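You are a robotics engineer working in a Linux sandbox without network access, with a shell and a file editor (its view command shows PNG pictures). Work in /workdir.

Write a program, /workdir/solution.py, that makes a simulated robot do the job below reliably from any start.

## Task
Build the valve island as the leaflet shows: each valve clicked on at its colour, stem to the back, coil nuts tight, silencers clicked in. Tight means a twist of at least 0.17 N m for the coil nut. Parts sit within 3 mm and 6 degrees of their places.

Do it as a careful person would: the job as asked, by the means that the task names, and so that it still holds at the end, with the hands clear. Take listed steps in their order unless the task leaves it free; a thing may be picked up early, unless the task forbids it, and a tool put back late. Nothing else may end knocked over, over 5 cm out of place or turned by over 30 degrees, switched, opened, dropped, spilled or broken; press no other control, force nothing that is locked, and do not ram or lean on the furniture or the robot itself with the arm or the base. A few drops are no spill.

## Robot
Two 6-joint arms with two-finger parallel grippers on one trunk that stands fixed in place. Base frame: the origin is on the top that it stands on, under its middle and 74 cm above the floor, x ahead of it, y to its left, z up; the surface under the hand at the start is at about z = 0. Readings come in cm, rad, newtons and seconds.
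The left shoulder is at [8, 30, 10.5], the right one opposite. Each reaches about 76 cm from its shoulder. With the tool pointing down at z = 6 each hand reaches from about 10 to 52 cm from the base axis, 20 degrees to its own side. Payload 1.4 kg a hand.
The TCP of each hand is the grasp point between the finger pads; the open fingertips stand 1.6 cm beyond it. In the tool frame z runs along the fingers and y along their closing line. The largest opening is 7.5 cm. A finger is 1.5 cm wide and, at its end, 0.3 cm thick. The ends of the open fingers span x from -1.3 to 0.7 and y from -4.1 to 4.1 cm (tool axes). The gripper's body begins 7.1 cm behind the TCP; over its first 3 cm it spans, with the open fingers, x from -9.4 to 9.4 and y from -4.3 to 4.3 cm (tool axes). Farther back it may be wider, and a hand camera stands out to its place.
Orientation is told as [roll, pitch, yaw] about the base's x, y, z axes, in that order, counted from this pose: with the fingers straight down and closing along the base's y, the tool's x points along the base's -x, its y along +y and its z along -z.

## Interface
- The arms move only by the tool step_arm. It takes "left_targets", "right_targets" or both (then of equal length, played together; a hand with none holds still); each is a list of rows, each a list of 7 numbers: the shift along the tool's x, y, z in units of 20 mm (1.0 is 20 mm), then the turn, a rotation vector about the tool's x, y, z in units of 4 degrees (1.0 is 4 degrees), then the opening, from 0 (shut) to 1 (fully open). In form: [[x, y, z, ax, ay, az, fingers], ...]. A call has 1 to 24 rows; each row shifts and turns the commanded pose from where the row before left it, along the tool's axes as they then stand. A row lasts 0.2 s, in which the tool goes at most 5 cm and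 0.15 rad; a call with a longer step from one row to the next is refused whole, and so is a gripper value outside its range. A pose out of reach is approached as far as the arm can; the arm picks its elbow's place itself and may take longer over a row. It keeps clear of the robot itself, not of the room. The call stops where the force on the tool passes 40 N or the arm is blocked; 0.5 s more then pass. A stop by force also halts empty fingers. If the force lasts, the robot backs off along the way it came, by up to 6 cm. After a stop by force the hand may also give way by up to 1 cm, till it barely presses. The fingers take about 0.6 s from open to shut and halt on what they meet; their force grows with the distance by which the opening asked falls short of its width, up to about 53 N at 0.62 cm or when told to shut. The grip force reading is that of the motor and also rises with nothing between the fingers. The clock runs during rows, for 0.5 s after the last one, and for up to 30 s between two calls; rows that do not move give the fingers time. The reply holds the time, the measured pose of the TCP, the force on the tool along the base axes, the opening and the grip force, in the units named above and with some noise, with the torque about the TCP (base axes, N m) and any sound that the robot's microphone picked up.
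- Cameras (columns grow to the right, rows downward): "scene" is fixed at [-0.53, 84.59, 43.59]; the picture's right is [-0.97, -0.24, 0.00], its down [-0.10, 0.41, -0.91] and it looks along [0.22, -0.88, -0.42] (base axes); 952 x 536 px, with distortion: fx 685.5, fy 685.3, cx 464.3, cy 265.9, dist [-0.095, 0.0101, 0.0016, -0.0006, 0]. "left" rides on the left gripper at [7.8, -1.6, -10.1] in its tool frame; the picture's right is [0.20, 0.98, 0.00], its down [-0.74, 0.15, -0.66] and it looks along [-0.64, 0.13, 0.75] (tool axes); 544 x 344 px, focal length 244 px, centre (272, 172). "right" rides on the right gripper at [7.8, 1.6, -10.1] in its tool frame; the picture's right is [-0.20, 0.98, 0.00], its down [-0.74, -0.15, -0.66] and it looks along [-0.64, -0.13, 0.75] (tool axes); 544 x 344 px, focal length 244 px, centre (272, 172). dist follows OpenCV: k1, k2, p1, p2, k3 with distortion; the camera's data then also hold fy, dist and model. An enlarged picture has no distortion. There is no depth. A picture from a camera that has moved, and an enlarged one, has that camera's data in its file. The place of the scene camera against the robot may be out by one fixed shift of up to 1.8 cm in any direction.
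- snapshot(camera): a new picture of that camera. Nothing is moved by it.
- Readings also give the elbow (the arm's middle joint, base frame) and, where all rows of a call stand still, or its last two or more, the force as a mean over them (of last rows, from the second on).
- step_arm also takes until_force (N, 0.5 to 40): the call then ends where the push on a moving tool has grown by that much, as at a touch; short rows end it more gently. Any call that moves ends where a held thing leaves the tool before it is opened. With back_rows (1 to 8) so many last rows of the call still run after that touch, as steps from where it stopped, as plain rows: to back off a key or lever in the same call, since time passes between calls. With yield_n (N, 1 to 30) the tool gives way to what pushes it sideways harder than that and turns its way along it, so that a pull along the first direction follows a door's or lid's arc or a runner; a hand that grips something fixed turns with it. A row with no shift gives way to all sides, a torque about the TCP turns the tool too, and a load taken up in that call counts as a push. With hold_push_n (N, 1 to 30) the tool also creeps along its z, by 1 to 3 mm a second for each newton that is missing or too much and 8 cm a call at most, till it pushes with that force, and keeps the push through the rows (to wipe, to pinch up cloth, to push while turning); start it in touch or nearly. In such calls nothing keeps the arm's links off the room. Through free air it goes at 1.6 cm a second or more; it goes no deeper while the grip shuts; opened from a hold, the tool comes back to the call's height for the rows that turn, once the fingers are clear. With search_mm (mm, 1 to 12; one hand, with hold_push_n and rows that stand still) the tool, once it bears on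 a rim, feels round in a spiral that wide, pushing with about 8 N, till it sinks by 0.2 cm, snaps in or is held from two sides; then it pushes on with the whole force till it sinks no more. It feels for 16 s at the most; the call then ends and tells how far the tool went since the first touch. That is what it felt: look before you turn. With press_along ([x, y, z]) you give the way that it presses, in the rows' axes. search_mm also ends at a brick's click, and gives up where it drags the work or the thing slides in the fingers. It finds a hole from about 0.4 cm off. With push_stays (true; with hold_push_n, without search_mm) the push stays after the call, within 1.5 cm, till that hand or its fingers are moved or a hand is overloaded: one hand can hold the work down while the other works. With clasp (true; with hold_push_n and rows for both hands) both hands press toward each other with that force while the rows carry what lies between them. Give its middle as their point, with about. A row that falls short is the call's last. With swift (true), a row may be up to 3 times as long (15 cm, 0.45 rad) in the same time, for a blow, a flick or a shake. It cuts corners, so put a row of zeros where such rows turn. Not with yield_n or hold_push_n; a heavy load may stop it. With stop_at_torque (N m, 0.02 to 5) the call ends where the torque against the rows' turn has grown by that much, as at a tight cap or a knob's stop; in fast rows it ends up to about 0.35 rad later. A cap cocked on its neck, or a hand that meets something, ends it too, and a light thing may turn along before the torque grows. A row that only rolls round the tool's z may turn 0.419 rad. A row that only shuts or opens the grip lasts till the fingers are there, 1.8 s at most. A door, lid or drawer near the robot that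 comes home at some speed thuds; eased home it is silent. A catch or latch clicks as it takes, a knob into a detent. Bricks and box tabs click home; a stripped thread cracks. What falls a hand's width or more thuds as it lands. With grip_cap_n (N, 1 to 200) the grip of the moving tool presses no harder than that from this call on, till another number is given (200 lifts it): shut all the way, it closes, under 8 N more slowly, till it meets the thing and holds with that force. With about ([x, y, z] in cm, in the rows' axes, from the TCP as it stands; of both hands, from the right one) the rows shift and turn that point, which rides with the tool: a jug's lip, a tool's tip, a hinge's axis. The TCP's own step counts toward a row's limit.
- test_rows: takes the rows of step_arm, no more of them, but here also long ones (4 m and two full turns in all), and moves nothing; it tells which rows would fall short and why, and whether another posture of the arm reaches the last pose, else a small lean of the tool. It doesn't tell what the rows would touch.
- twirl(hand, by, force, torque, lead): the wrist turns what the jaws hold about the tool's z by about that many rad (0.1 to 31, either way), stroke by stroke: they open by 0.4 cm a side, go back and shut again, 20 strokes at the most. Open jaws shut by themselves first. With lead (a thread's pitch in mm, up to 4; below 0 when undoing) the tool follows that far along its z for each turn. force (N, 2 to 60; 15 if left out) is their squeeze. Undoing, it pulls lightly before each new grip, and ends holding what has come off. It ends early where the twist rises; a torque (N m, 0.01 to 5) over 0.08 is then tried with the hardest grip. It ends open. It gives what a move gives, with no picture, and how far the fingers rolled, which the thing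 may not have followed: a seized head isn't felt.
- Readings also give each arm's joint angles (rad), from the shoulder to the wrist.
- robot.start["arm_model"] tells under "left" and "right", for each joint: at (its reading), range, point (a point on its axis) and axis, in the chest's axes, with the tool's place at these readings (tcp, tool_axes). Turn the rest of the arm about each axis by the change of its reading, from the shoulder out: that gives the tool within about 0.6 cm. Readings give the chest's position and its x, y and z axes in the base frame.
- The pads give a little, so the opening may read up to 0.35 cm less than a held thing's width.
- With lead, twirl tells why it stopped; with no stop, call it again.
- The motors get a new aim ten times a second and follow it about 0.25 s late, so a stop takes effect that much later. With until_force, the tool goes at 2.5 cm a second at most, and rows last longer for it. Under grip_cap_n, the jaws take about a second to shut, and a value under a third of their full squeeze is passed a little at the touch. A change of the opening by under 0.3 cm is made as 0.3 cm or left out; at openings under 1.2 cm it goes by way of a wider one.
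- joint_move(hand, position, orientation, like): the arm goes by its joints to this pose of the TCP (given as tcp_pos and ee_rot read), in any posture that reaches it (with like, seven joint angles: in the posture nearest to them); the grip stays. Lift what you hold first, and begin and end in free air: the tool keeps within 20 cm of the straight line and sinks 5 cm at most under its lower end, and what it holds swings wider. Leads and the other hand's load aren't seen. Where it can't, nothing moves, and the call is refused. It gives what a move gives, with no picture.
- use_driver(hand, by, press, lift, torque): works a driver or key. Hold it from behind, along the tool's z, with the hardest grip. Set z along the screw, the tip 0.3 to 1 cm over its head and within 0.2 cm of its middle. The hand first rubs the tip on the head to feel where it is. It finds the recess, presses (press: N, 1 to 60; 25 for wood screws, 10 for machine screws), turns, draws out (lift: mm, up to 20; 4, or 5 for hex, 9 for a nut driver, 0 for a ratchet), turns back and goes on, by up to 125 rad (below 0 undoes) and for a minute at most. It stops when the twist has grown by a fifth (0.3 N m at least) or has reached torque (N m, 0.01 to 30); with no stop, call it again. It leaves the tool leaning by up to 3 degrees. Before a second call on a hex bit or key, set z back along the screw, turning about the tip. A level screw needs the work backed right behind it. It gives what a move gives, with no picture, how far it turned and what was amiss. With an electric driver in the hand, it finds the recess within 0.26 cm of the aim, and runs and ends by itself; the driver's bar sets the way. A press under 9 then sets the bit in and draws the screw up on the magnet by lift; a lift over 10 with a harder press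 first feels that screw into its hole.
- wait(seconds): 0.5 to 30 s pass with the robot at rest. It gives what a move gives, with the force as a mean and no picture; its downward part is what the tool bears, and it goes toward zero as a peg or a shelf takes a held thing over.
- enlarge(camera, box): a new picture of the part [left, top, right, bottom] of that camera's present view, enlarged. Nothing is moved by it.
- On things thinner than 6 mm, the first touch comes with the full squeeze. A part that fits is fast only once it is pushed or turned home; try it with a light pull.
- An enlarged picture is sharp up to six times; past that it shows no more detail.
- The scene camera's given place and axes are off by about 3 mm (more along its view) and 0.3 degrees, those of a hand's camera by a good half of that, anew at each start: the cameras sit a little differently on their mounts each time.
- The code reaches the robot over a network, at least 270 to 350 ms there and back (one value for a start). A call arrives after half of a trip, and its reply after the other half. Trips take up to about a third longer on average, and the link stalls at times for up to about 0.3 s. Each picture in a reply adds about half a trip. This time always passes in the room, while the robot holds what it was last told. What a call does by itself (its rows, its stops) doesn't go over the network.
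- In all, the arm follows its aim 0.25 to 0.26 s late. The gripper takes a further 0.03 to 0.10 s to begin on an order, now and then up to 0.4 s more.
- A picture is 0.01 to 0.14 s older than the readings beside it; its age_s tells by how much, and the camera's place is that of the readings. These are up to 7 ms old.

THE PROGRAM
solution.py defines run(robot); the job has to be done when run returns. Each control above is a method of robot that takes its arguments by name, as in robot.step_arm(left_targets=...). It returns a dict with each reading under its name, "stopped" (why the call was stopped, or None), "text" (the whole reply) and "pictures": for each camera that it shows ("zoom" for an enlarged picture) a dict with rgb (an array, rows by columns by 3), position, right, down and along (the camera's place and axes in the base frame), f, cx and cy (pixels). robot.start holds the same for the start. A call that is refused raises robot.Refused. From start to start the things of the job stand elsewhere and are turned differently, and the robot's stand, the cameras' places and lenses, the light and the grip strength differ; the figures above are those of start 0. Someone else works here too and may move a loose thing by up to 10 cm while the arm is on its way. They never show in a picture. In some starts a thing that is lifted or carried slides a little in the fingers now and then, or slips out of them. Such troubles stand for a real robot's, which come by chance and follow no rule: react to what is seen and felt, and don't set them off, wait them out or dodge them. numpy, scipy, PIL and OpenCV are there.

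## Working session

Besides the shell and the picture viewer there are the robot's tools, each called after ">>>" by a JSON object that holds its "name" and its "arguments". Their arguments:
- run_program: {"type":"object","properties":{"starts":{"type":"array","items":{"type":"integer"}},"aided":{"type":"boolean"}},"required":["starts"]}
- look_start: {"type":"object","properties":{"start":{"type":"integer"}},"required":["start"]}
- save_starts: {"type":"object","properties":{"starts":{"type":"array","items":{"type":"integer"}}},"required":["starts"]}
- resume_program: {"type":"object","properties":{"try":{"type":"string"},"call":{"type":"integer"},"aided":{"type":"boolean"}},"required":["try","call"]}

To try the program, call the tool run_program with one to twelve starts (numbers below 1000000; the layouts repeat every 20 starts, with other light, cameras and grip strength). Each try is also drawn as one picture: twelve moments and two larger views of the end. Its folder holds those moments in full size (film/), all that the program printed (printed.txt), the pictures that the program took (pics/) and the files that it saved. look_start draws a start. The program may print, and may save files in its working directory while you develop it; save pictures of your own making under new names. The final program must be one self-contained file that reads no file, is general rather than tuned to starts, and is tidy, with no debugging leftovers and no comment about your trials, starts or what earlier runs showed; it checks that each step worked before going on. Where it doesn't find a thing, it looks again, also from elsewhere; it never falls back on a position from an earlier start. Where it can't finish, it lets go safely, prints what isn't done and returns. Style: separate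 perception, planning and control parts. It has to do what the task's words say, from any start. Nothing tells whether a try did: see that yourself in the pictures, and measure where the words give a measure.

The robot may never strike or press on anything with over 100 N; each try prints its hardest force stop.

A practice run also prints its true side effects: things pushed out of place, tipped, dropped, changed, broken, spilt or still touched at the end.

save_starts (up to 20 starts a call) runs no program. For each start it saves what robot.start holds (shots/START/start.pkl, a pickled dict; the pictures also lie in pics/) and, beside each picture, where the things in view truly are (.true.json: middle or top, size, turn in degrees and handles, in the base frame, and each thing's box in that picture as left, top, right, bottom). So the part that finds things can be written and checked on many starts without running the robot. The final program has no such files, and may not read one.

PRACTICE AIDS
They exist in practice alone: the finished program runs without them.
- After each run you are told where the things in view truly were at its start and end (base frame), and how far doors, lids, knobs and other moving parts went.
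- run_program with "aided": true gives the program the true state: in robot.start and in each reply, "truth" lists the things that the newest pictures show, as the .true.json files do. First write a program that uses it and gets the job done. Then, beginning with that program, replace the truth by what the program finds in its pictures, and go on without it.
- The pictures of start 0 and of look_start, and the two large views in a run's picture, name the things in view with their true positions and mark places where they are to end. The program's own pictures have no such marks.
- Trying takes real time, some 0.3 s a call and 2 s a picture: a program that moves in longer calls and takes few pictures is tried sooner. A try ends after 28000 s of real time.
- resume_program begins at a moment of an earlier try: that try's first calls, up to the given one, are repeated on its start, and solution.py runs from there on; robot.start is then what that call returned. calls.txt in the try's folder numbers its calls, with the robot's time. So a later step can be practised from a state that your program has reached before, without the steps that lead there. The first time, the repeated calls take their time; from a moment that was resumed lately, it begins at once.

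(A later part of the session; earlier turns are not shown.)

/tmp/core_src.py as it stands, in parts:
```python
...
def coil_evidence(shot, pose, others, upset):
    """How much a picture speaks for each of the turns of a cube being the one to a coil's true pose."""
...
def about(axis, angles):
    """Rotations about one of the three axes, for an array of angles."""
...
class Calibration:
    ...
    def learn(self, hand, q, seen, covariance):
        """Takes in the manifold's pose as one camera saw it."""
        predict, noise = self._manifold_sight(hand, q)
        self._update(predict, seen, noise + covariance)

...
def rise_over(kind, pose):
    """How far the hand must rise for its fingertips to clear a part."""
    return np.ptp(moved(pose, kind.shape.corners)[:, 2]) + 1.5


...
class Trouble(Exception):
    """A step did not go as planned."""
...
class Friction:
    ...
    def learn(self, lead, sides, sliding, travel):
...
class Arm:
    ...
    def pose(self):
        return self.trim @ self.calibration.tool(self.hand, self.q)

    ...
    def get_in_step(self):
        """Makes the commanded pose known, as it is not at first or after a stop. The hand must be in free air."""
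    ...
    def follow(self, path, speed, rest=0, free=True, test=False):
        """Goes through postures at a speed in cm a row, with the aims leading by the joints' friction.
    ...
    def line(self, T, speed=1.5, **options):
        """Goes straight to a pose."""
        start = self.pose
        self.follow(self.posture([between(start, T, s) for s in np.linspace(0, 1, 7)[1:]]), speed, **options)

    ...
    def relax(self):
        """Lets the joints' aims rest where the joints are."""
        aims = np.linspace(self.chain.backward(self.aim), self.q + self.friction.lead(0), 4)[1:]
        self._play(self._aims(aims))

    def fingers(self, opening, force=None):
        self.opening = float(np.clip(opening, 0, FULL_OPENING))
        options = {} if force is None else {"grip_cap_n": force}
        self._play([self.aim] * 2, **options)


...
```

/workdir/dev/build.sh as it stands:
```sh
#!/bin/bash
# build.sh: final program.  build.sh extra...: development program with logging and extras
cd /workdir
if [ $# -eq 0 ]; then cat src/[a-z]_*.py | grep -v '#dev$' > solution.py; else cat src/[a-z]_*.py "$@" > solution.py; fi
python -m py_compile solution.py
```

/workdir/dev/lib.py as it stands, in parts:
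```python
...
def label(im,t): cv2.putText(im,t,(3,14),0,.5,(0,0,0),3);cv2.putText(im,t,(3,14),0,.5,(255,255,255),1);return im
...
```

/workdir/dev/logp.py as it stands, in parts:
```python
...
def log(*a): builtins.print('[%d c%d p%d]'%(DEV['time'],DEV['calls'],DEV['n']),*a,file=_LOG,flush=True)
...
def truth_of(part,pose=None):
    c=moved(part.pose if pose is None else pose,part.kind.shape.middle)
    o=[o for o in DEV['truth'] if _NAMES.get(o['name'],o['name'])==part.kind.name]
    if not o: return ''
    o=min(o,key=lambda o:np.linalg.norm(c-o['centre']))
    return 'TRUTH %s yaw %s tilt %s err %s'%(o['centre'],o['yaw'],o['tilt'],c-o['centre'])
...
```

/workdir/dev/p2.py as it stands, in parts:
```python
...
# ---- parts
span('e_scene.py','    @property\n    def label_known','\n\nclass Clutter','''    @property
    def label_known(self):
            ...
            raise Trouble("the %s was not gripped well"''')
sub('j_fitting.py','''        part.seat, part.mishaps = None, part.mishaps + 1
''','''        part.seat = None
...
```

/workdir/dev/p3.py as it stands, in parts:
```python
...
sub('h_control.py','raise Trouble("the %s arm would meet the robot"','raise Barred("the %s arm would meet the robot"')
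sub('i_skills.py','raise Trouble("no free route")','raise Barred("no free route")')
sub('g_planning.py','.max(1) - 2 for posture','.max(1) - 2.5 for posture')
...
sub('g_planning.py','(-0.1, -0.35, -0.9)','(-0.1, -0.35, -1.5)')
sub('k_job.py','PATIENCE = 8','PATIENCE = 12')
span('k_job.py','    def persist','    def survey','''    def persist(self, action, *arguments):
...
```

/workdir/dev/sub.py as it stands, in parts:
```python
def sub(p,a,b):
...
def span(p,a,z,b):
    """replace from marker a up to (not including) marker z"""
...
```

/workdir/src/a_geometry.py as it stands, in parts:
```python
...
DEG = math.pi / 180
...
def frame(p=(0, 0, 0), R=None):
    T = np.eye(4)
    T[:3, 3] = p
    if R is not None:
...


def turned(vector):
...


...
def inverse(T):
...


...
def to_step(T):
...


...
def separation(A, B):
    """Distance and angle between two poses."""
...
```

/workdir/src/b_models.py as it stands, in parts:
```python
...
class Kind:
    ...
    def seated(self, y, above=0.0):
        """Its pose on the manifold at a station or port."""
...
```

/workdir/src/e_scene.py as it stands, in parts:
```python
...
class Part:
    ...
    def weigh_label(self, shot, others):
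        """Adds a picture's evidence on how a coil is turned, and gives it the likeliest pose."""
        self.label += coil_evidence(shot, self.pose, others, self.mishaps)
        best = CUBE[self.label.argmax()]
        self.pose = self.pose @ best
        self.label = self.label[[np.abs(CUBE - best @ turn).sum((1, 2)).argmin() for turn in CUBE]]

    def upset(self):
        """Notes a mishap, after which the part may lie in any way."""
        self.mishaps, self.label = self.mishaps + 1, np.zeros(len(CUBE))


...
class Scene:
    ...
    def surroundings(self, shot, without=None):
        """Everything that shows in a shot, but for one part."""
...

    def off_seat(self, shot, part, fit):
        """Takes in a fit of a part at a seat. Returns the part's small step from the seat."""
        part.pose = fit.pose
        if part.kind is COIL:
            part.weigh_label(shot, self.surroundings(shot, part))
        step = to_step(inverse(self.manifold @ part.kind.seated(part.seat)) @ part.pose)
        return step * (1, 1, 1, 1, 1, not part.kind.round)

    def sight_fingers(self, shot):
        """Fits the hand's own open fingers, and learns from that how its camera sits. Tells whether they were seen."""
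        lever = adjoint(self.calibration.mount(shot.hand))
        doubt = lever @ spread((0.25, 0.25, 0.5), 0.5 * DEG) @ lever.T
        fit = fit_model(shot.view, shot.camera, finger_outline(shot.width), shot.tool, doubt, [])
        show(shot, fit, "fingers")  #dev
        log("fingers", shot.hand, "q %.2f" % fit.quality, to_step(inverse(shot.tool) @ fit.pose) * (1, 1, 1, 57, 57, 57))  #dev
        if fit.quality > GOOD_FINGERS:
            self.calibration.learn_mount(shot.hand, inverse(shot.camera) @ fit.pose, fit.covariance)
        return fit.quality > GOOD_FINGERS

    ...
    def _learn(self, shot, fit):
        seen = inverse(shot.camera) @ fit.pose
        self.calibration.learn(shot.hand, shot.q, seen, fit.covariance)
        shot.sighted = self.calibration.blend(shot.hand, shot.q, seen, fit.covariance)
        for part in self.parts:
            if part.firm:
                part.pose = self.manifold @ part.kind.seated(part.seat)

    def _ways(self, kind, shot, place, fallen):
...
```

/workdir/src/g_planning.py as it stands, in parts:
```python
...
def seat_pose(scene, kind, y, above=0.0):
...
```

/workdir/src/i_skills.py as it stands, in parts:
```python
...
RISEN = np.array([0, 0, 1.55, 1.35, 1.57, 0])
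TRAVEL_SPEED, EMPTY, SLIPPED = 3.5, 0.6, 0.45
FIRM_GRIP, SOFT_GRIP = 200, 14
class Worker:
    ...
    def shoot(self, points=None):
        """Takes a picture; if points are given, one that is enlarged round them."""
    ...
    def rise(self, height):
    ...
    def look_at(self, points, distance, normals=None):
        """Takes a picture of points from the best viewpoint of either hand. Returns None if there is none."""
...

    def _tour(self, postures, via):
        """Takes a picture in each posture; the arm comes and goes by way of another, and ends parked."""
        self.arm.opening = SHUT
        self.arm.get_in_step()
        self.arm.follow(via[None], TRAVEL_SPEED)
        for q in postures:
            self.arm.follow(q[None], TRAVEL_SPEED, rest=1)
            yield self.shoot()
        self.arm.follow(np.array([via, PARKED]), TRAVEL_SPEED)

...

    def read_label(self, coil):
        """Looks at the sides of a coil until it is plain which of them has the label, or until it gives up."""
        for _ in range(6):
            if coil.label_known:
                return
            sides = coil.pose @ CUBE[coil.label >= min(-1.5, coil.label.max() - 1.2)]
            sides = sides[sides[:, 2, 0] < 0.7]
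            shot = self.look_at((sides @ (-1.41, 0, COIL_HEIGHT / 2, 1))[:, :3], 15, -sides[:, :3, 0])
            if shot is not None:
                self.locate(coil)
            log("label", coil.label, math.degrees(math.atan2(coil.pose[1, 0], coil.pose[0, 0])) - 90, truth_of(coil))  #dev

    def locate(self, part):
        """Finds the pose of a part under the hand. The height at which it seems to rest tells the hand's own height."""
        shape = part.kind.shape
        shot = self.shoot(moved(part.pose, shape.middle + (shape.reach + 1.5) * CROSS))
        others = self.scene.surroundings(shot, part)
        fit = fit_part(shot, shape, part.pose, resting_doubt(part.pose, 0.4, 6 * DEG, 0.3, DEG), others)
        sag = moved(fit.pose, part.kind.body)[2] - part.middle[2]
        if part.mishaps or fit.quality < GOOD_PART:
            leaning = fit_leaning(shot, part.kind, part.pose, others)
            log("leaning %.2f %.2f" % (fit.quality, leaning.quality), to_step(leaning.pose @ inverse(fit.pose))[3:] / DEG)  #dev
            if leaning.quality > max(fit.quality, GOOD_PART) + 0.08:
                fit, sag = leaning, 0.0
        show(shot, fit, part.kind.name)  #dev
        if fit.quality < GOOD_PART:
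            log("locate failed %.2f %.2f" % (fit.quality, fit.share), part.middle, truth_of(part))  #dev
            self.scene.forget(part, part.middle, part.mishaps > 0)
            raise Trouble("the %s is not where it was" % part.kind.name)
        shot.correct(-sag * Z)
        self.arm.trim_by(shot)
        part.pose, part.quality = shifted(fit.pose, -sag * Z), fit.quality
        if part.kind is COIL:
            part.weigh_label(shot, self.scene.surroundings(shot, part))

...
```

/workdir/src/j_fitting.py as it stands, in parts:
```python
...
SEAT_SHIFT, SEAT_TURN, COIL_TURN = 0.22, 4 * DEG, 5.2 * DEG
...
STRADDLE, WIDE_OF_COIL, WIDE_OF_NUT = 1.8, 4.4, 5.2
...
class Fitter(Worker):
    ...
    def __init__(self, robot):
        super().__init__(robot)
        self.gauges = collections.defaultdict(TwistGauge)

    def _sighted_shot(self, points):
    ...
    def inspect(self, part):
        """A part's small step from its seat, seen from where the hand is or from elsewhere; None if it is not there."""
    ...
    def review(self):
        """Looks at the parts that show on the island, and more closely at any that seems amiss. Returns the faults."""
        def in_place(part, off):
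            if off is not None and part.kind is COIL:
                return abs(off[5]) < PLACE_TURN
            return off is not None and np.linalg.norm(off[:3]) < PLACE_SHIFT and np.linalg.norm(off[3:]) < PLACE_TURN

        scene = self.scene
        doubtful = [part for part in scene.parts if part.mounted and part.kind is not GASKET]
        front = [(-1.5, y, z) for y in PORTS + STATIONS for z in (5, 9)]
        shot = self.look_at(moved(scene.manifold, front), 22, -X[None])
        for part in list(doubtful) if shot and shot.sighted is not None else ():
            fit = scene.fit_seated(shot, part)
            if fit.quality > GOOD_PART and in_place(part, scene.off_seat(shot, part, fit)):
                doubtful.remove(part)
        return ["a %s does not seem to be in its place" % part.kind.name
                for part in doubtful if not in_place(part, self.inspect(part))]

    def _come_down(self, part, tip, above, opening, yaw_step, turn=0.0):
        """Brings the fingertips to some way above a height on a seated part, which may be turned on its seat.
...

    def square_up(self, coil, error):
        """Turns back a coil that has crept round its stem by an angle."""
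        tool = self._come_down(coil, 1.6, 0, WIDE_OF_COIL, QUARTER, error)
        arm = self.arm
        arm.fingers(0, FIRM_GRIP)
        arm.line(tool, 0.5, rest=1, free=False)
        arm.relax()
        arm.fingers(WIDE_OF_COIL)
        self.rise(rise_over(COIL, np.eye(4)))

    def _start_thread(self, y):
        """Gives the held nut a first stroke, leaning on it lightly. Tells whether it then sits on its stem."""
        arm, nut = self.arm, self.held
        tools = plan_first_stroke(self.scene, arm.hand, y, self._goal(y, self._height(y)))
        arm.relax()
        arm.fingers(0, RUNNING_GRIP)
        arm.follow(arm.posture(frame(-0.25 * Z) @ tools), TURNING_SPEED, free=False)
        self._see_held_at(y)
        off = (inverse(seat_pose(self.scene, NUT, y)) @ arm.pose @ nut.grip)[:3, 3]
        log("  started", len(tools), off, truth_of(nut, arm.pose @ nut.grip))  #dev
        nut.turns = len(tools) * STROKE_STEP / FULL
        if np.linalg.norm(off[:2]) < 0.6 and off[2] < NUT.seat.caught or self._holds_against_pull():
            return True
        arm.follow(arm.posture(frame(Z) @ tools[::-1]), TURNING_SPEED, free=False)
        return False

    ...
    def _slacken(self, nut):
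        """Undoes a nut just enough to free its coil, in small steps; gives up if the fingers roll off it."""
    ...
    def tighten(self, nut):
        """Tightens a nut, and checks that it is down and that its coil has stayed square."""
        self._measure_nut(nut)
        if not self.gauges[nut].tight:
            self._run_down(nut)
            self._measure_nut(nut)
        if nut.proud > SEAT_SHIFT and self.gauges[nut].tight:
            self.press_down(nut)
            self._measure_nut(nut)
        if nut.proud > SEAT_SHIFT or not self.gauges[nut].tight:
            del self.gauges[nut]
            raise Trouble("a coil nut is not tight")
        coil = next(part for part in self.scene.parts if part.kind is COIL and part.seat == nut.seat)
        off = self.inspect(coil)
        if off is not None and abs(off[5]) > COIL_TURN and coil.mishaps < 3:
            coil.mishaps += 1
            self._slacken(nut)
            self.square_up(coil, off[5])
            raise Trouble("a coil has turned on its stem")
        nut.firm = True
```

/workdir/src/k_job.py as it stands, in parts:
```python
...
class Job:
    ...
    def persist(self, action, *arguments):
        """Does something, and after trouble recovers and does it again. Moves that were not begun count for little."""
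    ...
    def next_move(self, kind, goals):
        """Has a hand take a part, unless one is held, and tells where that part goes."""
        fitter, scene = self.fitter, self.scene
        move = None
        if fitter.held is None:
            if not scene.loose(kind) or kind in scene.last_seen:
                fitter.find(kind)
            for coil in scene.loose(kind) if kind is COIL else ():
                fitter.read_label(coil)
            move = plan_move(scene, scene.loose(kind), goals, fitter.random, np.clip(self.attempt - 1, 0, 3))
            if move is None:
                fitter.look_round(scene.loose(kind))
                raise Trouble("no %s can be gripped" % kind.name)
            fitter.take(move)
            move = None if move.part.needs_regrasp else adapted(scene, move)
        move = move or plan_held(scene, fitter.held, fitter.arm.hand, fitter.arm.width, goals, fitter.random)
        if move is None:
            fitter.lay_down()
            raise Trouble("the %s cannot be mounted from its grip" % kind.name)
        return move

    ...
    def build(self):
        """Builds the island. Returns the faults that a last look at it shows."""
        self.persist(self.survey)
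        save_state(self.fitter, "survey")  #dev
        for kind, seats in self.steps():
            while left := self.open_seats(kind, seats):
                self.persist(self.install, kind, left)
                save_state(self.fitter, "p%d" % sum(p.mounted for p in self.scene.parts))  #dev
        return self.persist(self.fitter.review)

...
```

```bash
cd /workdir/dev; cp -r ../src /tmp/src_ctx6; cat > /tmp/ed1.py <<'EOF'
from sub import sub, span
sub('i_skills.py', '''    def _tour(self, postures, via):''', '''    def measure_fingers(self):
        """Learns how each camera sits against its open fingers; from another posture if they do not show well."""
        for self.arm in self.arms.values():
            if not self.scene.sight_fingers(self.shoot()):
                self.arm.get_in_step()
                self.arm.follow(RISEN[None], TRAVEL_SPEED, rest=1)
                self.scene.sight_fingers(self.shoot())

    def _tour(self, postures, via):''')
span('i_skills.py', '    def read_label(self, coil):', '    def locate(self, part):', '''    def read_label(self, coil, measure):
        """Measures a coil from its sides until it is plain which of them has the label, or until it gives up."""
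        for _ in range(6):
            if coil.label_known:
                return
            sides = coil.pose @ CUBE[coil.label >= min(-1.5, coil.label.max() - 1.2)]
            sides = sides[sides[:, 2, 0] < 0.7]
            if self.look_at((sides @ (-1.41, 0, COIL_HEIGHT / 2, 1))[:, :3], 15, -sides[:, :3, 0]):
                measure(coil)
            log("label", coil.label[:4], math.degrees(math.atan2(coil.pose[1, 0], coil.pose[0, 0])) - 90, truth_of(coil))  #dev

''')
sub('k_job.py', 'fitter.read_label(coil)', 'fitter.read_label(coil, fitter.locate)')
sub('k_job.py', '''        self.persist(self.survey)
''', '''        self.persist(self.fitter.measure_fingers)
        self.persist(self.survey)
''')
sub('e_scene.py', '''self.label += coil_evidence(shot, self.pose, others, self.mishaps)''', '''self.label += coil_evidence(shot, self.pose, others, self.mishaps and not self.firm)''')
sub('e_scene.py', '''    def upset(self):''', '''    def doubt_label(self):
        """Forgets the evidence on a mounted coil's label, but for a slight belief that the coil has not turned."""
        self.label = np.r_[0.4, np.zeros(3), np.full(len(CUBE) - 4, -9.0)]

    def upset(self):''')
span('e_scene.py', '    def off_seat(self, shot, part, fit):', '    def sight_fingers(self, shot):', '''    def off_seat(self, shot, part, fit):
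        """Takes in a fit of a part at a seat. Returns the part's step from the seat."""
        if part.kind is COIL:
            part.pose = min(fit.pose @ CUBE, key=lambda pose: separation(pose, part.pose)[1])
            part.weigh_label(shot, self.surroundings(shot, part))
        else:
            part.pose = fit.pose
        return self.step_from_seat(part)

    def step_from_seat(self, part):
        step = to_step(inverse(self.manifold @ part.kind.seated(part.seat)) @ part.pose)
        return step * (1, 1, 1, 1, 1, not part.kind.round)

''')
sub('j_fitting.py', '''        self.gauges = collections.defaultdict(TwistGauge)
''', '''        self.gauges, self.squarings = collections.defaultdict(TwistGauge), collections.Counter()
''')
sub('j_fitting.py', '''        front = [(-1.5, y, z) for y in PORTS + STATIONS for z in (5, 9)]
''', '''        for coil in (part for part in doubtful if part.kind is COIL):
            coil.doubt_label()
        front = [(-1.5, y, z) for y in PORTS + STATIONS for z in (5, 9)]
''')
span('j_fitting.py', '    def square_up(self, coil, error):', '    def _start_thread(self, y):', '''    def _coil_turn(self, coil):
        """How far a coil has turned on its stem. A quarter turn shows by its label alone, so that is read anew."""
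        coil.doubt_label()
        self.inspect(coil)
        self.read_label(coil, self.inspect)
        log("coil turn", self.scene.step_from_seat(coil)[5] / DEG, coil.label[:4], truth_of(coil))  #dev
        return self.scene.step_from_seat(coil)[5]

    def square_up(self, coil, error):
        """Turns back a coil that has crept round its stem by an angle; a large one is taken in two grips."""
        arm_turns = [error] if abs(error) < 110 * DEG else np.sign(error) * np.array([abs(error) - QUARTER, QUARTER])
        for turn in arm_turns:
            tool = self._come_down(coil, 1.6, 0, WIDE_OF_COIL, QUARTER, turn)
            arm = self.arm
            arm.fingers(0, FIRM_GRIP)
            arm.line(tool, 0.5, rest=1, free=False)
            arm.relax()
            arm.fingers(WIDE_OF_COIL)
            coil.pose = coil.pose @ frame(R=about(2, -turn))
            self.rise(rise_over(COIL, np.eye(4)))

''')
span('j_fitting.py', '        off = self.inspect(coil)\n        if off is not None and abs(off[5]) > COIL_TURN', '        nut.firm = True', '''        turn = self._coil_turn(coil)
        if abs(turn) > COIL_TURN and self.squarings[coil] < 3:
            self.squarings[coil] += 1
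            self._slacken(nut)
            self.square_up(coil, turn)
            raise Trouble("a coil has turned on its stem")
''')
EOF
cat sub.py; python /tmp/ed1.py 2>&1 || PYTHONPATH=$PYTHONPATH:/workdir/dev python /tmp/ed1.py; diff -r /tmp/src_ctx6 ../src
```

```text
def sub(p,a,b):
    p='/workdir/src/'+p;s=open(p).read();assert s.count(a)>=1,(p,a);open(p,'w').write(s.replace(a,b))
def span(p,a,z,b):
    """replace from marker a up to (not including) marker z"""
    p='/workdir/src/'+p;s=open(p).read();i=s.index(a);j=len(s) if z is None else s.index(z,i+1);open(p,'w').write(s[:i]+b+s[j:])
Traceback (most recent call last):
  File "/tmp/ed1.py", line 1, in <module>
    from sub import sub, span
ModuleNotFoundError: No module named 'sub'
diff -r /tmp/src_ctx6/e_scene.py ../src/e_scene.py
41c41
<         self.label += coil_evidence(shot, self.pose, others, self.mishaps)
---
>         self.label += coil_evidence(shot, self.pose, others, self.mishaps and not self.firm)
45a46,49
>     def doubt_label(self):
>         """Forgets the evidence on a mounted coil's label, but for a slight belief that the coil has not turned."""
>         self.label = np.r_[0.4, np.zeros(3), np.full(len(CUBE) - 4, -9.0)]
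> 
178,179c182
<         """Takes in a fit of a part at a seat. Returns the part's small step from the seat."""
<         part.pose = fit.pose
---
>         """Takes in a fit of a part at a seat. Returns the part's step from the seat."""
180a184
>             part.pose = min(fit.pose @ CUBE, key=lambda pose: separation(pose, part.pose)[1])
181a186,190
>         else:
>             part.pose = fit.pose
>         return self.step_from_seat(part)
> 
>     def step_from_seat(self, part):
diff -r /tmp/src_ctx6/i_skills.py ../src/i_skills.py
86a87,94
>     def measure_fingers(self):
>         """Learns how each camera sits against its open fingers; from another posture if they do not show well."""
>         for self.arm in self.arms.values():
>             if not self.scene.sight_fingers(self.shoot()):
>                 self.arm.get_in_step()
>                 self.arm.follow(RISEN[None], TRAVEL_SPEED, rest=1)
>                 self.scene.sight_fingers(self.shoot())
> 
147,148c155,156
<     def read_label(self, coil):
<         """Looks at the sides of a coil until it is plain which of them has the label, or until it gives up."""
---
>     def read_label(self, coil, measure):
>         """Measures a coil from its sides until it is plain which of them has the label, or until it gives up."""
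154,157c162,164
<             shot = self.look_at((sides @ (-1.41, 0, COIL_HEIGHT / 2, 1))[:, :3], 15, -sides[:, :3, 0])
<             if shot is not None:
<                 self.locate(coil)
<             log("label", coil.label, math.degrees(math.atan2(coil.pose[1, 0], coil.pose[0, 0])) - 90, truth_of(coil))  #dev
---
>             if self.look_at((sides @ (-1.41, 0, COIL_HEIGHT / 2, 1))[:, :3], 15, -sides[:, :3, 0]):
>                 measure(coil)
>             log("label", coil.label[:4], math.degrees(math.atan2(coil.pose[1, 0], coil.pose[0, 0])) - 90, truth_of(coil))  #dev
diff -r /tmp/src_ctx6/j_fitting.py ../src/j_fitting.py
45c45
<         self.gauges = collections.defaultdict(TwistGauge)
---
>         self.gauges, self.squarings = collections.defaultdict(TwistGauge), collections.Counter()
180a181,182
>         for coil in (part for part in doubtful if part.kind is COIL):
>             coil.doubt_label()
221a224,231
>     def _coil_turn(self, coil):
>         """How far a coil has turned on its stem. A quarter turn shows by its label alone, so that is read anew."""
>         coil.doubt_label()
>         self.inspect(coil)
>         self.read_label(coil, self.inspect)
>         log("coil turn", self.scene.step_from_seat(coil)[5] / DEG, coil.label[:4], truth_of(coil))  #dev
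>         return self.scene.step_from_seat(coil)[5]
> 
223,230c233,243
<         """Turns back a coil that has crept round its stem by an angle."""
<         tool = self._come_down(coil, 1.6, 0, WIDE_OF_COIL, QUARTER, error)
<         arm = self.arm
<         arm.fingers(0, FIRM_GRIP)
<         arm.line(tool, 0.5, rest=1, free=False)
<         arm.relax()
<         arm.fingers(WIDE_OF_COIL)
<         self.rise(rise_over(COIL, np.eye(4)))
---
>         """Turns back a coil that has crept round its stem by an angle; a large one is taken in two grips."""
>         arm_turns = [error] if abs(error) < 110 * DEG else np.sign(error) * np.array([abs(error) - QUARTER, QUARTER])
>         for turn in arm_turns:
>             tool = self._come_down(coil, 1.6, 0, WIDE_OF_COIL, QUARTER, turn)
>             arm = self.arm
>             arm.fingers(0, FIRM_GRIP)
>             arm.line(tool, 0.5, rest=1, free=False)
>             arm.relax()
>             arm.fingers(WIDE_OF_COIL)
>             coil.pose = coil.pose @ frame(R=about(2, -turn))
>             self.rise(rise_over(COIL, np.eye(4)))
352,354c365,367
<         off = self.inspect(coil)
<         if off is not None and abs(off[5]) > COIL_TURN and coil.mishaps < 3:
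<             coil.mishaps += 1
---
>         turn = self._coil_turn(coil)
>         if abs(turn) > COIL_TURN and self.squarings[coil] < 3:
>             self.squarings[coil] += 1
356c369
<             self.square_up(coil, off[5])
---
>             self.square_up(coil, turn)
diff -r /tmp/src_ctx6/k_job.py ../src/k_job.py
58c58
<                 fitter.read_label(coil)
---
>                 fitter.read_label(coil, fitter.locate)
83a84
>         self.persist(self.fitter.measure_fingers)
```

```bash
cd /workdir/dev; cat > ed.py <<'EOF'
from sub import sub, span
sub('e_scene.py', '''        seen = inverse(shot.camera) @ fit.pose
        self.calibration.learn(shot.hand''', '''        seen, before = inverse(shot.camera) @ fit.pose, self.manifold
        self.calibration.learn(shot.hand''')
sub('e_scene.py', '''                part.pose = self.manifold @ part.kind.seated(part.seat)
''', '''                part.pose = self.manifold @ inverse(before) @ part.pose
''')
span('j_fitting.py', '        log("coil turn"', '    def _start_thread(self, y):', '''        turn = self.scene.step_from_seat(coil)[5]
        coil.pose = seat_pose(self.scene, COIL, coil.seat) @ frame(R=about(2, turn))
        log("coil turn", turn / DEG, coil.label[:4], truth_of(coil))  #dev
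        return turn

    def square_up(self, coil, error):
        """Turns back a coil that has crept round its stem by an angle; a large one takes two grips."""
        last = np.sign(error) * QUARTER
        for turn in (error,) if abs(error) < 110 * DEG else (error - last, last):
            tool = self._come_down(coil, 1.6, 0, WIDE_OF_COIL, QUARTER, turn)
            self.arm.fingers(0, FIRM_GRIP)
            self.arm.line(tool, 0.5, rest=1, free=False)
            self.arm.relax()
            self.arm.fingers(WIDE_OF_COIL)
            coil.pose = coil.pose @ frame(R=about(2, -turn))
            self.rise(rise_over(COIL, np.eye(4)))

''')
EOF
python ed.py; grep -n "def upright_tools" -A8 ../src/g_planning.py; grep -n "def seat_pose" -A4 ../src/g_planning.py; grep -n "def to_step" -A6 ../src/a_geometry.py; grep -n "def separation" -A6 ../src/a_geometry.py; cat logp.py | head -120; cat rb.sh; ls /workdir/runs | tail -15
```

```text
388:def upright_tools(pose, tip, yaws):
389-    """Tool poses that point down along a pose's z, with the fingertips at a height above its origin."""
390-    return np.array([pose @ frame(Z * (tip + FINGER_TIP), about(2, yaw) @ TOOL_DOWN) for yaw in yaws])
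391-
392-
393-def turnable(scene, hand, tools):
394-    """Which tool poses a hand can take, leaning by no more than a grip on a nut allows."""
395-    calibration, chain = scene.calibration, scene.calibration.chains[hand]
396-    q = calibration.leaning_posture(hand, tools)
371:def seat_pose(scene, kind, y, above=0.0):
372-    return scene.manifold @ kind.seated(y, above)
373-
374-
375-def seat_of(scene, kind, y):
78:def to_step(T):
79-    return np.r_[T[:3, 3], rotvec(T[:3, :3])]
80-
81-
82-def between(A, B, share):
83-    turn = rotvec(A[:3, :3].T @ B[:3, :3])
84-    return frame(A[:3, 3] + share * (B[:3, 3] - A[:3, 3]), A[:3, :3] @ rotation(share * turn))
87:def separation(A, B):
88-    """Distance and angle between two poses."""
89-    step = to_step(inverse(A) @ B)
90-    return np.linalg.norm(step[:3]), np.linalg.norm(step[3:])
91-
92-
93-def skew(v):

import builtins,pickle,time,os
np.set_printoptions(precision=2,suppress=True,linewidth=170)
_LOG=open('log.txt','w');_T0=time.time();DEV=dict(n=0,truth=[],robot=None,calls=0,time=0)
def log(*a): builtins.print('[%d c%d p%d]'%(DEV['time'],DEV['calls'],DEV['n']),*a,file=_LOG,flush=True)
DUMP=True
_init=Scene.__init__
def _spy_init(self,*a): _init(self,*a);DEV['scene']=self
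Scene.__init__=_spy_init
class Spy:
    def __init__(s,r): s._r=r;s.start=r.start;s.Refused=r.Refused;DEV['robot']=s
    def __getattr__(s,n):
        f=getattr(s._r,n)
        def g(**k):
            DEV['calls']+=1;r=f(**k);DEV['time']=r.get('time_s',DEV['time'])
            if r.get('pictures'): DEV['truth']=r.get('truth') or []
            if r.get('stopped'): log('   STOPPED',n,r['stopped'])
            for l in r['text'].split('\n'):
                if n=="twirl" and not l.startswith(("left_","right_","chest","time")) or "heard" in l.lower() or 'click' in l or 'thud' in l or ('reach' in l and 'every row' not in l): log('   TEXT',l[:200])
            return r
        return g
def keep(shot,picture):
    DEV['n']+=1;shot.n=DEV['n'];shot.fits=[];shot.truth=DEV['truth'];shot.picture=picture
_NAMES={'black gasket':'gasket','solenoid coil':'coil'}
def truth_of(part,pose=None):
    c=moved(part.pose if pose is None else pose,part.kind.shape.middle)
    o=[o for o in DEV['truth'] if _NAMES.get(o['name'],o['name'])==part.kind.name]
    if not o: return ''
    o=min(o,key=lambda o:np.linalg.norm(c-o['centre']))
    return 'TRUTH %s yaw %s tilt %s err %s'%(o['centre'],o['yaw'],o['tilt'],c-o['centre'])
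def show(shot,fit,name='manifold'):
    if not hasattr(shot,'n'): return
    if DUMP: pickle.dump(dict(n=shot.n,pic={**shot.picture,'rgb':cv2.imencode('.png',shot.picture['rgb'])[1]},balance=shot.view.balance,camera=shot.camera,tool=shot.tool,width=shot.width,name=name,pose=fit.pose,q=fit.quality,
        colours=DEV['scene'].colours,manifold=DEV['scene'].manifold,parts=[(p.kind.name,p.pose if p.grip is None else shot.tool@p.grip) for p in DEV['scene'].parts]),open('fits.pkl','ab'))
    view=shot.view;shot.fits.append(fit)
    im=np.clip(view.rgb*view.balance,0,255).astype(np.uint8)[:,:,::-1].copy()
    for f in shot.fits:
        e=f.edges
        if e is None: continue
        px=view.project(moved(inverse(e.camera)@f.pose,e.points));w=e.nearest(e.linearised(f.pose)[0],1.5)[1]
        for p,k in zip(px,w): cv2.circle(im,(int((p[0]-.5)*16),int((p[1]-.5)*16)),12,(0,255,0) if k>.4 else (255,0,255),-1,cv2.LINE_AA,4)
    cv2.imwrite('f%03d.jpg'%shot.n,im[::-1,::-1],[1,90])
def save_state(w,name):
    sc=w.scene
    pickle.dump(dict(calls=DEV['calls'],n=DEV['n'],cal=w.calibration.__dict__|{'chains':{h:c.__dict__ for h,c in w.calibration.chains.items()}},hand=w.arm.hand,last=[(k.name,v) for k,v in sc.last_seen.items()],colours=sc.colours,rack=sc.rack,unseen=np.packbits(sc.clutter.unseen),balance=w.balance,
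        parts=[p.__dict__|{'kind':p.kind.name} for p in sc.parts],arms={h:{k:v for k,v in a.__dict__.items() if k in('opening','in_step','aim','q','width')}|{'fr':a.friction.__dict__} for h,a in w.arms.items()},
        lens={h:{k:v for k,v in w.lenses[h].items()} for h in HANDS}),open('state_%s.pkl'%name,'wb'))
    log('STATE',name)
def load_state(w,data):
    c=pickle.loads(data);sc=w.scene
    for h,d in c['cal'].pop('chains').items(): w.calibration.chains[h].__dict__.update(d)
    w.calibration.__dict__.update(c['cal']);sc.colours=c['colours'];sc.manifold_shape=manifold_shape(sc.colours);sc.rack=c['rack']
    sc.clutter.unseen=np.unpackbits(c['unseen'])[:sc.clutter.unseen.size].reshape(sc.clutter.unseen.shape)>0;w.balance=c['balance'];w.lenses=c['lens']
    K={k.name:k for k in NEEDED}
    for d in c['parts']:
        p=Part(K[d['kind']],None,0);m=d.pop('mounted',False);p.__dict__.update(d);p.firm=d.get("firm",d.get("tight") and d.get("seat") is not None);p.seat=min(STATIONS,key=lambda y:abs(y-(inverse(sc.manifold)@p.pose)[1,3])) if m else p.seat;p.kind=K[d['kind']];p.label=np.r_[p.label,[-9.]*(24-len(p.label))];sc.parts.append(p)
        if p.grip is not None: w.held=p
    for h,d in c['arms'].items(): w.arms[h].friction.__dict__.update(d.pop('fr'));w.arms[h].__dict__.update(d)
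    w.arm=w.arms[c.get('hand',max(HANDS,key=lambda h:np.abs(w.arms[h].q-PARKED).max()))];sc.last_seen={K[k]:v for k,v in c.get('last',[])}
    DEV['calls']=c['calls'];DEV['n']=c['n']
def resumed(robot,path):
    import copy
    data=STATE_DATA
    w=Fitter.__new__(Fitter);w.robot=robot=Spy(robot);cal=w.calibration=Calibration.__new__(Calibration);cal.chains={h:Chain.__new__(Chain) for h in HANDS}
    w.scene=Scene(cal);w.random=np.random.default_rng(0);w.held=None;w.arms={};w.gauges=collections.defaultdict(TwistGauge)
    for h in HANDS:
        a=w.arms[h]=Arm.__new__(Arm);a.robot=robot;a.hand=h;a.calibration=cal;a.chain=cal.chains[h];a.friction=Friction();a.clicked=False;a.trim=np.eye(4);a.reply=robot.start;a.twist=0
    load_state(w,data);return w
def err(w,arm,seat):
    P=arm.pose@w.held.grip;T=nearest_tool(w.held.kind,seat,w.held.grip,arm.pose)@w.held.grip
    return to_step(inverse(T)@P)*(1,1,1,57,57,57)*([1]*6 if T[0,0]>0 else [-1,-1,1,-1,-1,1])

_run=run
_Job_init=Job.__init__
def _job_init(self,robot):
    if 'STATE_DATA' in globals():
        self.fitter=resumed(robot._r,'');self.robot=self.fitter.robot;self.scene=self.fitter.scene;self.attempt=0
        self.survey=lambda:None
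        if 'prepare' in globals(): prepare(self)
    else: _Job_init(self,robot)
Job.__init__=_job_init
def run(robot):
    _run(Spy(robot))
    log('END','real %d s'%(time.time()-_T0),'cpu %d'%time.process_time())
#!/bin/bash
# rb.sh run state extra.py : build a resuming program
cd /workdir;d=$(ls -d runs/$1*|head -1)
python - $d/state_$2.pkl <<'P' > /tmp/state.py
import sys,zlib,base64,pickle
b=open(sys.argv[1],'rb').read();print('import zlib,base64\nSTATE_DATA=zlib.decompress(base64.b64decode(%r))'%base64.b64encode(zlib.compress(b)));print(sys.argv[1],'call',pickle.loads(b)['calls'],file=sys.stderr)
P
dev/build.sh dev/logp.py /tmp/state.py dev/$3
055_start135
055_start137
055_start138
055_start139
055_start140
055_start141
055_start142
055_start143
055_start144
055_start151
056_start151
057_start137
057_start140
057_start142
057_start151
```

```bash
cd /workdir/dev; python - <<'EOF'
s=open('logp.py').read()
s=s.replace("w.gauges=collections.defaultdict(TwistGauge)\n","w.gauges=collections.defaultdict(TwistGauge);w.squarings=collections.Counter();w.measure_fingers=lambda:None\n")
open('logp.py','w').write(s)
EOF
grep -E "STATE|TROUBLE|tighten|off seat coil " ../runs/055_start151/log.txt | cut -c1-160; tail -30 ../runs/055_start151/printed.txt; echo > e0.py; ls
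```

```text
[135 c50 p16] STATE survey
[224 c87 p23] STATE p1
[277 c116 p28] STATE p2
[320 c142 p33] STATE p3
[476 c217 p44] STATE p4
[628 c293 p55] STATE p5
[698 c330 p60] STATE p6
[776 c375 p69]   off seat coil q 0.73 0.74 share 0.91 [ 0.01 -0.03 -0.03  0.06 -0.09 -0.48] 
[776 c375 p69] STATE p7
[834 c406 p74]   off seat coil q 0.85 0.86 share 0.90 [-0.02 -0.02 -0.07  0.81  1.16 -0.12] 
[834 c406 p74] STATE p8
[889 c435 p79]   off seat coil q 0.87 0.86 share 0.90 [-0.03  0.   -0.13  0.27 -0.13  0.08] 
[889 c435 p79] STATE p9
[961 c469 p85]   off seat coil nut q 0.77 0.78 share 1.00 [-0.    0.03  0.55 -0.08 -0.16 -0.01] 
[1267 c569 p86] tighten right 84 True [0.   0.   0.18 0.22 0.19 0.25 0.26 0.25 0.27 0.25 0.31 0.28 0.34] 6.207042780583916
[1267 c570 p87]   off seat coil nut q 0.81 0.80 share 1.00 [ 0.    0.01  0.02 -0.06  0.13  0.  ] 
[1267 c571 p88]   off seat coil q 0.86 0.87 share 0.47 [ 0.07 -0.03 -0.11  0.07 -0.09  3.74] 
[1267 c571 p88] STATE p10
[1341 c608 p94]   off seat coil nut q 0.87 0.88 share 1.00 [ 0.03 -0.    0.54  0.11 -0.01 -0.01] 
[1613 c688 p95] tighten left 83 True [0.   0.   0.43 0.5 ] 6.215000527738515
[1613 c689 p96]   off seat coil nut q 0.84 0.85 share 1.00 [ 0.02 -0.02  0.03  0.18 -0.13 -0.  ] 
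[1613 c690 p97]   off seat coil q 0.85 0.86 share 0.46 [ 0.02 -0.06 -0.17  0.13  0.19 -1.79] 
[1613 c690 p97] STATE p11
[1699 c727 p103]   off seat coil nut q 0.81 0.81 share 1.00 [ 0.01 -0.01  0.64  0.26 -0.09  0.01] 
[1982 c807 p104] tighten right 83 True [ 0.    0.   -0.02  0.21  0.28  0.53] 6.143380803347161
[1982 c808 p105]   off seat coil nut q 0.88 0.88 share 1.00 [ 0.04  0.01 -0.03  0.12  0.33  0.01] 
[1982 c809 p106]   off seat coil q 0.86 0.87 share 0.47 [  0.02   0.02  -0.09  -0.16   0.15 -21.61] 
[2080 c868 p108] TROUBLE a coil has turned on its stem
[2080 c868 p108] STATE t868
[2080 c869 p109]   off seat coil nut q 0.86 0.85 share 1.00 [-0.    0.04  0.07  0.21 -0.39  0.  ] 
[2101 c877 p110] TROUBLE the nut was not gripped well
[2101 c877 p110] STATE t877
[2106 c881 p111]   off seat coil nut q 0.86 0.86 share 1.00 [ 0.02  0.02 -0.03  0.16  0.45  0.  ] 
[2147 c907 p112] tighten right 83 True [0.   0.   0.15 0.14 0.22 0.22 0.22 0.24 0.22 0.26 0.31 0.32 0.31 0.28 0.34] 6.222958274893118
[2147 c908 p113]   off seat coil nut q 0.87 0.88 share 1.00 [ 0.    0.05  0.07 -0.89 -0.34 -0.35] 
[2147 c909 p114]   off seat coil q 0.61 0.67 share 0.49 [  0.04   0.12  -0.14  -1.04  -0.51 -13.58] 
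[2160 c915 p115] TROUBLE the nut was not gripped well
[2160 c915 p115] STATE t915
[2165 c919 p116]   off seat coil nut q 0.78 0.75 share 1.00 [ 0.04  0.04 -0.   -0.62  0.03  0.02] 
[2165 c920 p117]   off seat coil q 0.53 0.55 share 0.51 [  0.02   0.01  -0.14  -0.2    0.01 -13.08] 
[2172 c926 p120]   off seat coil q 0.37 0.38 share 0.52 [  0.04   0.04  -0.07  -1.17   1.18 -13.71] 
[2178 c930 p122]   off seat coil q 0.63 0.66 share 0.43 [  0.08   0.12  -0.27  -1.32  -0.02 -13.68] 
[2246 c971 p125] TROUBLE a coil has turned on its stem
[2246 c971 p125] STATE t971
[2246 c972 p126]   off seat coil nut q 0.84 0.84 share 1.00 [ 0.01  0.06  0.08 -0.02 -0.24 -0.01] 
[2281 c987 p127] tighten right 83 True [0.   0.   0.29 0.42] 6.191127286274745
[2281 c988 p128]   off seat coil nut q 0.89 0.89 share 1.00 [ 0.04 -0.01  0.02 -0.14  0.38  0.01] 
[2281 c989 p129]   off seat coil q 0.72 0.73 share 0.49 [ -0.06   0.06  -0.08   0.39   0.92 -14.09] 
[2281 c989 p129] STATE p12
[2355 c1022 p133] TROUBLE the silencer has moved
[2355 c1022 p133] STATE t1022
[2401 c1048 p138] STATE p13
[2522 c1113 p149] STATE p14
[2526 c1116 p150]   off seat coil q 0.74 0.81 share 0.66 [ 0.29  0.14 -0.25 -1.09  2.38 -1.35] 
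[2526 c1116 p150]   off seat coil q 0.66 0.75 share 0.64 [  0.26   0.08  -0.22   0.03  -0.49 -14.11] 
[2526 c1116 p150]   off seat coil q 0.78 0.90 share 0.60 [ 0.26 -0.09 -0.16 -1.18 -0.91  2.77] 
[2526 c1116 p150]   off seat coil nut q 0.87 0.87 share 1.00 [ 0.01 -0.03  0.02 -0.59  0.52  0.03] 
[2526 c1116 p150]   off seat coil nut q 0.87 0.87 share 1.00 [-0.01 -0.03  0.05 -0.24 -0.09  0.  ] 
[2526 c1116 p150]   off seat coil nut q 0.87 0.86 share 1.00 [-0.   -0.04  0.06 -0.21  0.47 -0.01] 
[2526 c1117 p151]   off seat coil q 0.64 0.72 share 0.65 [  0.2    0.09  -0.19   0.54  -0.37 -13.35] 
Not done: a coil does not seem to be in its place
a.py
base.py
build.sh
c1.py
cache.py
d1.py
d5.py
d6.py
e0.py
e1.py
e10.py
e11.py
e12.py
e13.py
e14.py
e15.py
e16.py
e17.py
e18.py
e19.py
e2.py
e3.py
e4.py
e5.py
e6.py
e7.py
e8.py
e9.py
e90.py
e_settle.py
e_stair.py
e_survey.py
ed.py
f1.py
f2.py
f3.py
final_fallback.py
g1.py
g10.py
g11.py
g12.py
g13.py
g14.py
g15.py
g16.py
g17.py
g2.py
g20.py
g21.py
g22.py
g23.py
g24.py
g3.py
g4.py
g5.py
g6.py
g7.py
g8.py
g9.py
h1.py
h10.py
h2.py
h3.py
h4.py
h5.py
h6.py
h7.py
h8.py
h9.py
k1.pkl
k1.py
k2.py
k3.py
lib.py
logp.py
m.sh
m1.py
m2.py
mont.py
p1.py
p2.py
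p3.py
p4.py
plot.py
q1.py
q2.py
q3.py
q4.py
r1.py
rb.sh
reach.py
rp.py
s1.py
s2.py
s3.py
s4.py
s5.py
s6.py
s7.py
s8.py
st.py
sub.py
sum.sh
t.py
t1.py
t2.py
t3.py
t4.py
t5.py
t6.py
t7.py
tune.py
tw.py
why.py
```

```bash
cd /workdir/dev; cat > e20.py <<'EOF'
def prepare(job):
    f=job.fitter
    for p in job.scene.parts:
        if p.kind is NUT: p.firm=False; f.gauges[p].firm=[0.5,0.5]
    i=3+15*HANDS.index(f.arm.hand)+9
    f.calibration.covariance[i:i+3,i:i+3]+=np.diag([0.1,0.1,0.3])**2
    f.calibration.covariance[i-3:i,i-3:i]+=np.eye(3)*0.3**2
    f.arm.fingers(7.5); f.scene.sight_fingers(f.shoot())
    job.steps=lambda:[(NUT,STATIONS)]
EOF
./rb.sh 055_start151 p12 e20.py
```

```text
runs/055_start151/state_p12.pkl call 989
```

>>> {"name": "resume_program", "arguments": {"try": "055_start151", "call": 989, "aided": true}}

```text
start 151: the program ran to its end; ended at 8679 s after 2290 calls; force stops 0; side effects: none; picture: runs/058_start151/film.png
truly, at the start (base frame, cm): black gasket middle [38.2, 8.8, 1.6], turned -90.0 degrees; solenoid coil middle [5.7, -14.1, 1.4], turned 161.0 degrees; black gasket middle [38.2, 2.8, 1.6], turned -90.0 degrees; solenoid coil middle [36.7, -24.1, 1.4], turned 107.0 degrees; black gasket middle [38.2, -3.2, 1.6], turned -90.0 degrees; solenoid coil middle [24.0, -21.1, 1.4], turned -95.0 degrees; red valve middle [30.3, -6.4, 1.6], turned 97.0 degrees; yellow valve middle [29.7, 10.4, 1.6], turned 100.0 degrees; coil nut middle [12.2, 9.9, 0.7], turned 90.0 degrees; blue valve middle [28.9, 1.6, 3.4], turned -73.0 degrees; silencer middle [41.8, -8.0, 0.9], turned -79.0 degrees; silencer middle [33.0, -18.7, 0.9], turned 6.0 degrees; valve ball middle [33.7, 36.0, 2.1], turned -90.0 degrees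; valve ball middle [33.7, 40.4, 2.1], turned -90.0 degrees; red gasket middle [33.7, 45.4, 1.6], turned -90.0 degrees; valve island leaflet middle [54.9, -3.1, 13.3], turned -89.0 degrees
truly, at the end (base frame, cm): black gasket middle [19.2, -2.3, 2.8], turned -90.0 degrees; solenoid coil middle [20.2, 3.6, 7.4], turned -91.0 degrees; black gasket middle [19.2, -8.0, 2.8], turned -89.0 degrees; solenoid coil middle [20.2, -2.1, 7.4], turned -137.0 degrees; black gasket middle [19.2, 3.6, 2.8], turned -90.0 degrees; solenoid coil middle [20.2, -8.1, 7.4], turned -92.0 degrees; red valve middle [19.2, 3.6, 6.4], turned -91.0 degrees; coil nut middle [20.2, -8.0, 9.5], turned 8.0 degrees; yellow valve middle [19.2, -2.2, 6.4], turned -90.0 degrees; coil nut middle [20.2, -2.1, 9.5], turned 59.0 degrees; blue valve middle [19.2, -8.0, 6.4], turned -91.0 degrees; coil nut middle [20.2, 3.5, 9.5], turned -1.0 degrees; silencer middle [41.8, -8.0, 0.9], turned -79.0 degrees; silencer middle [33.0, -18.7, 0.9], turned 6.0 degrees; filter bowl middle [15.7, -52.0, 8.2], turned -90.0 degrees; bowl guard middle [15.7, -52.0, 7.7], turned -90.0 degrees
Not done: a coil nut is not tight; not mounted: 1 x coil nut
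```

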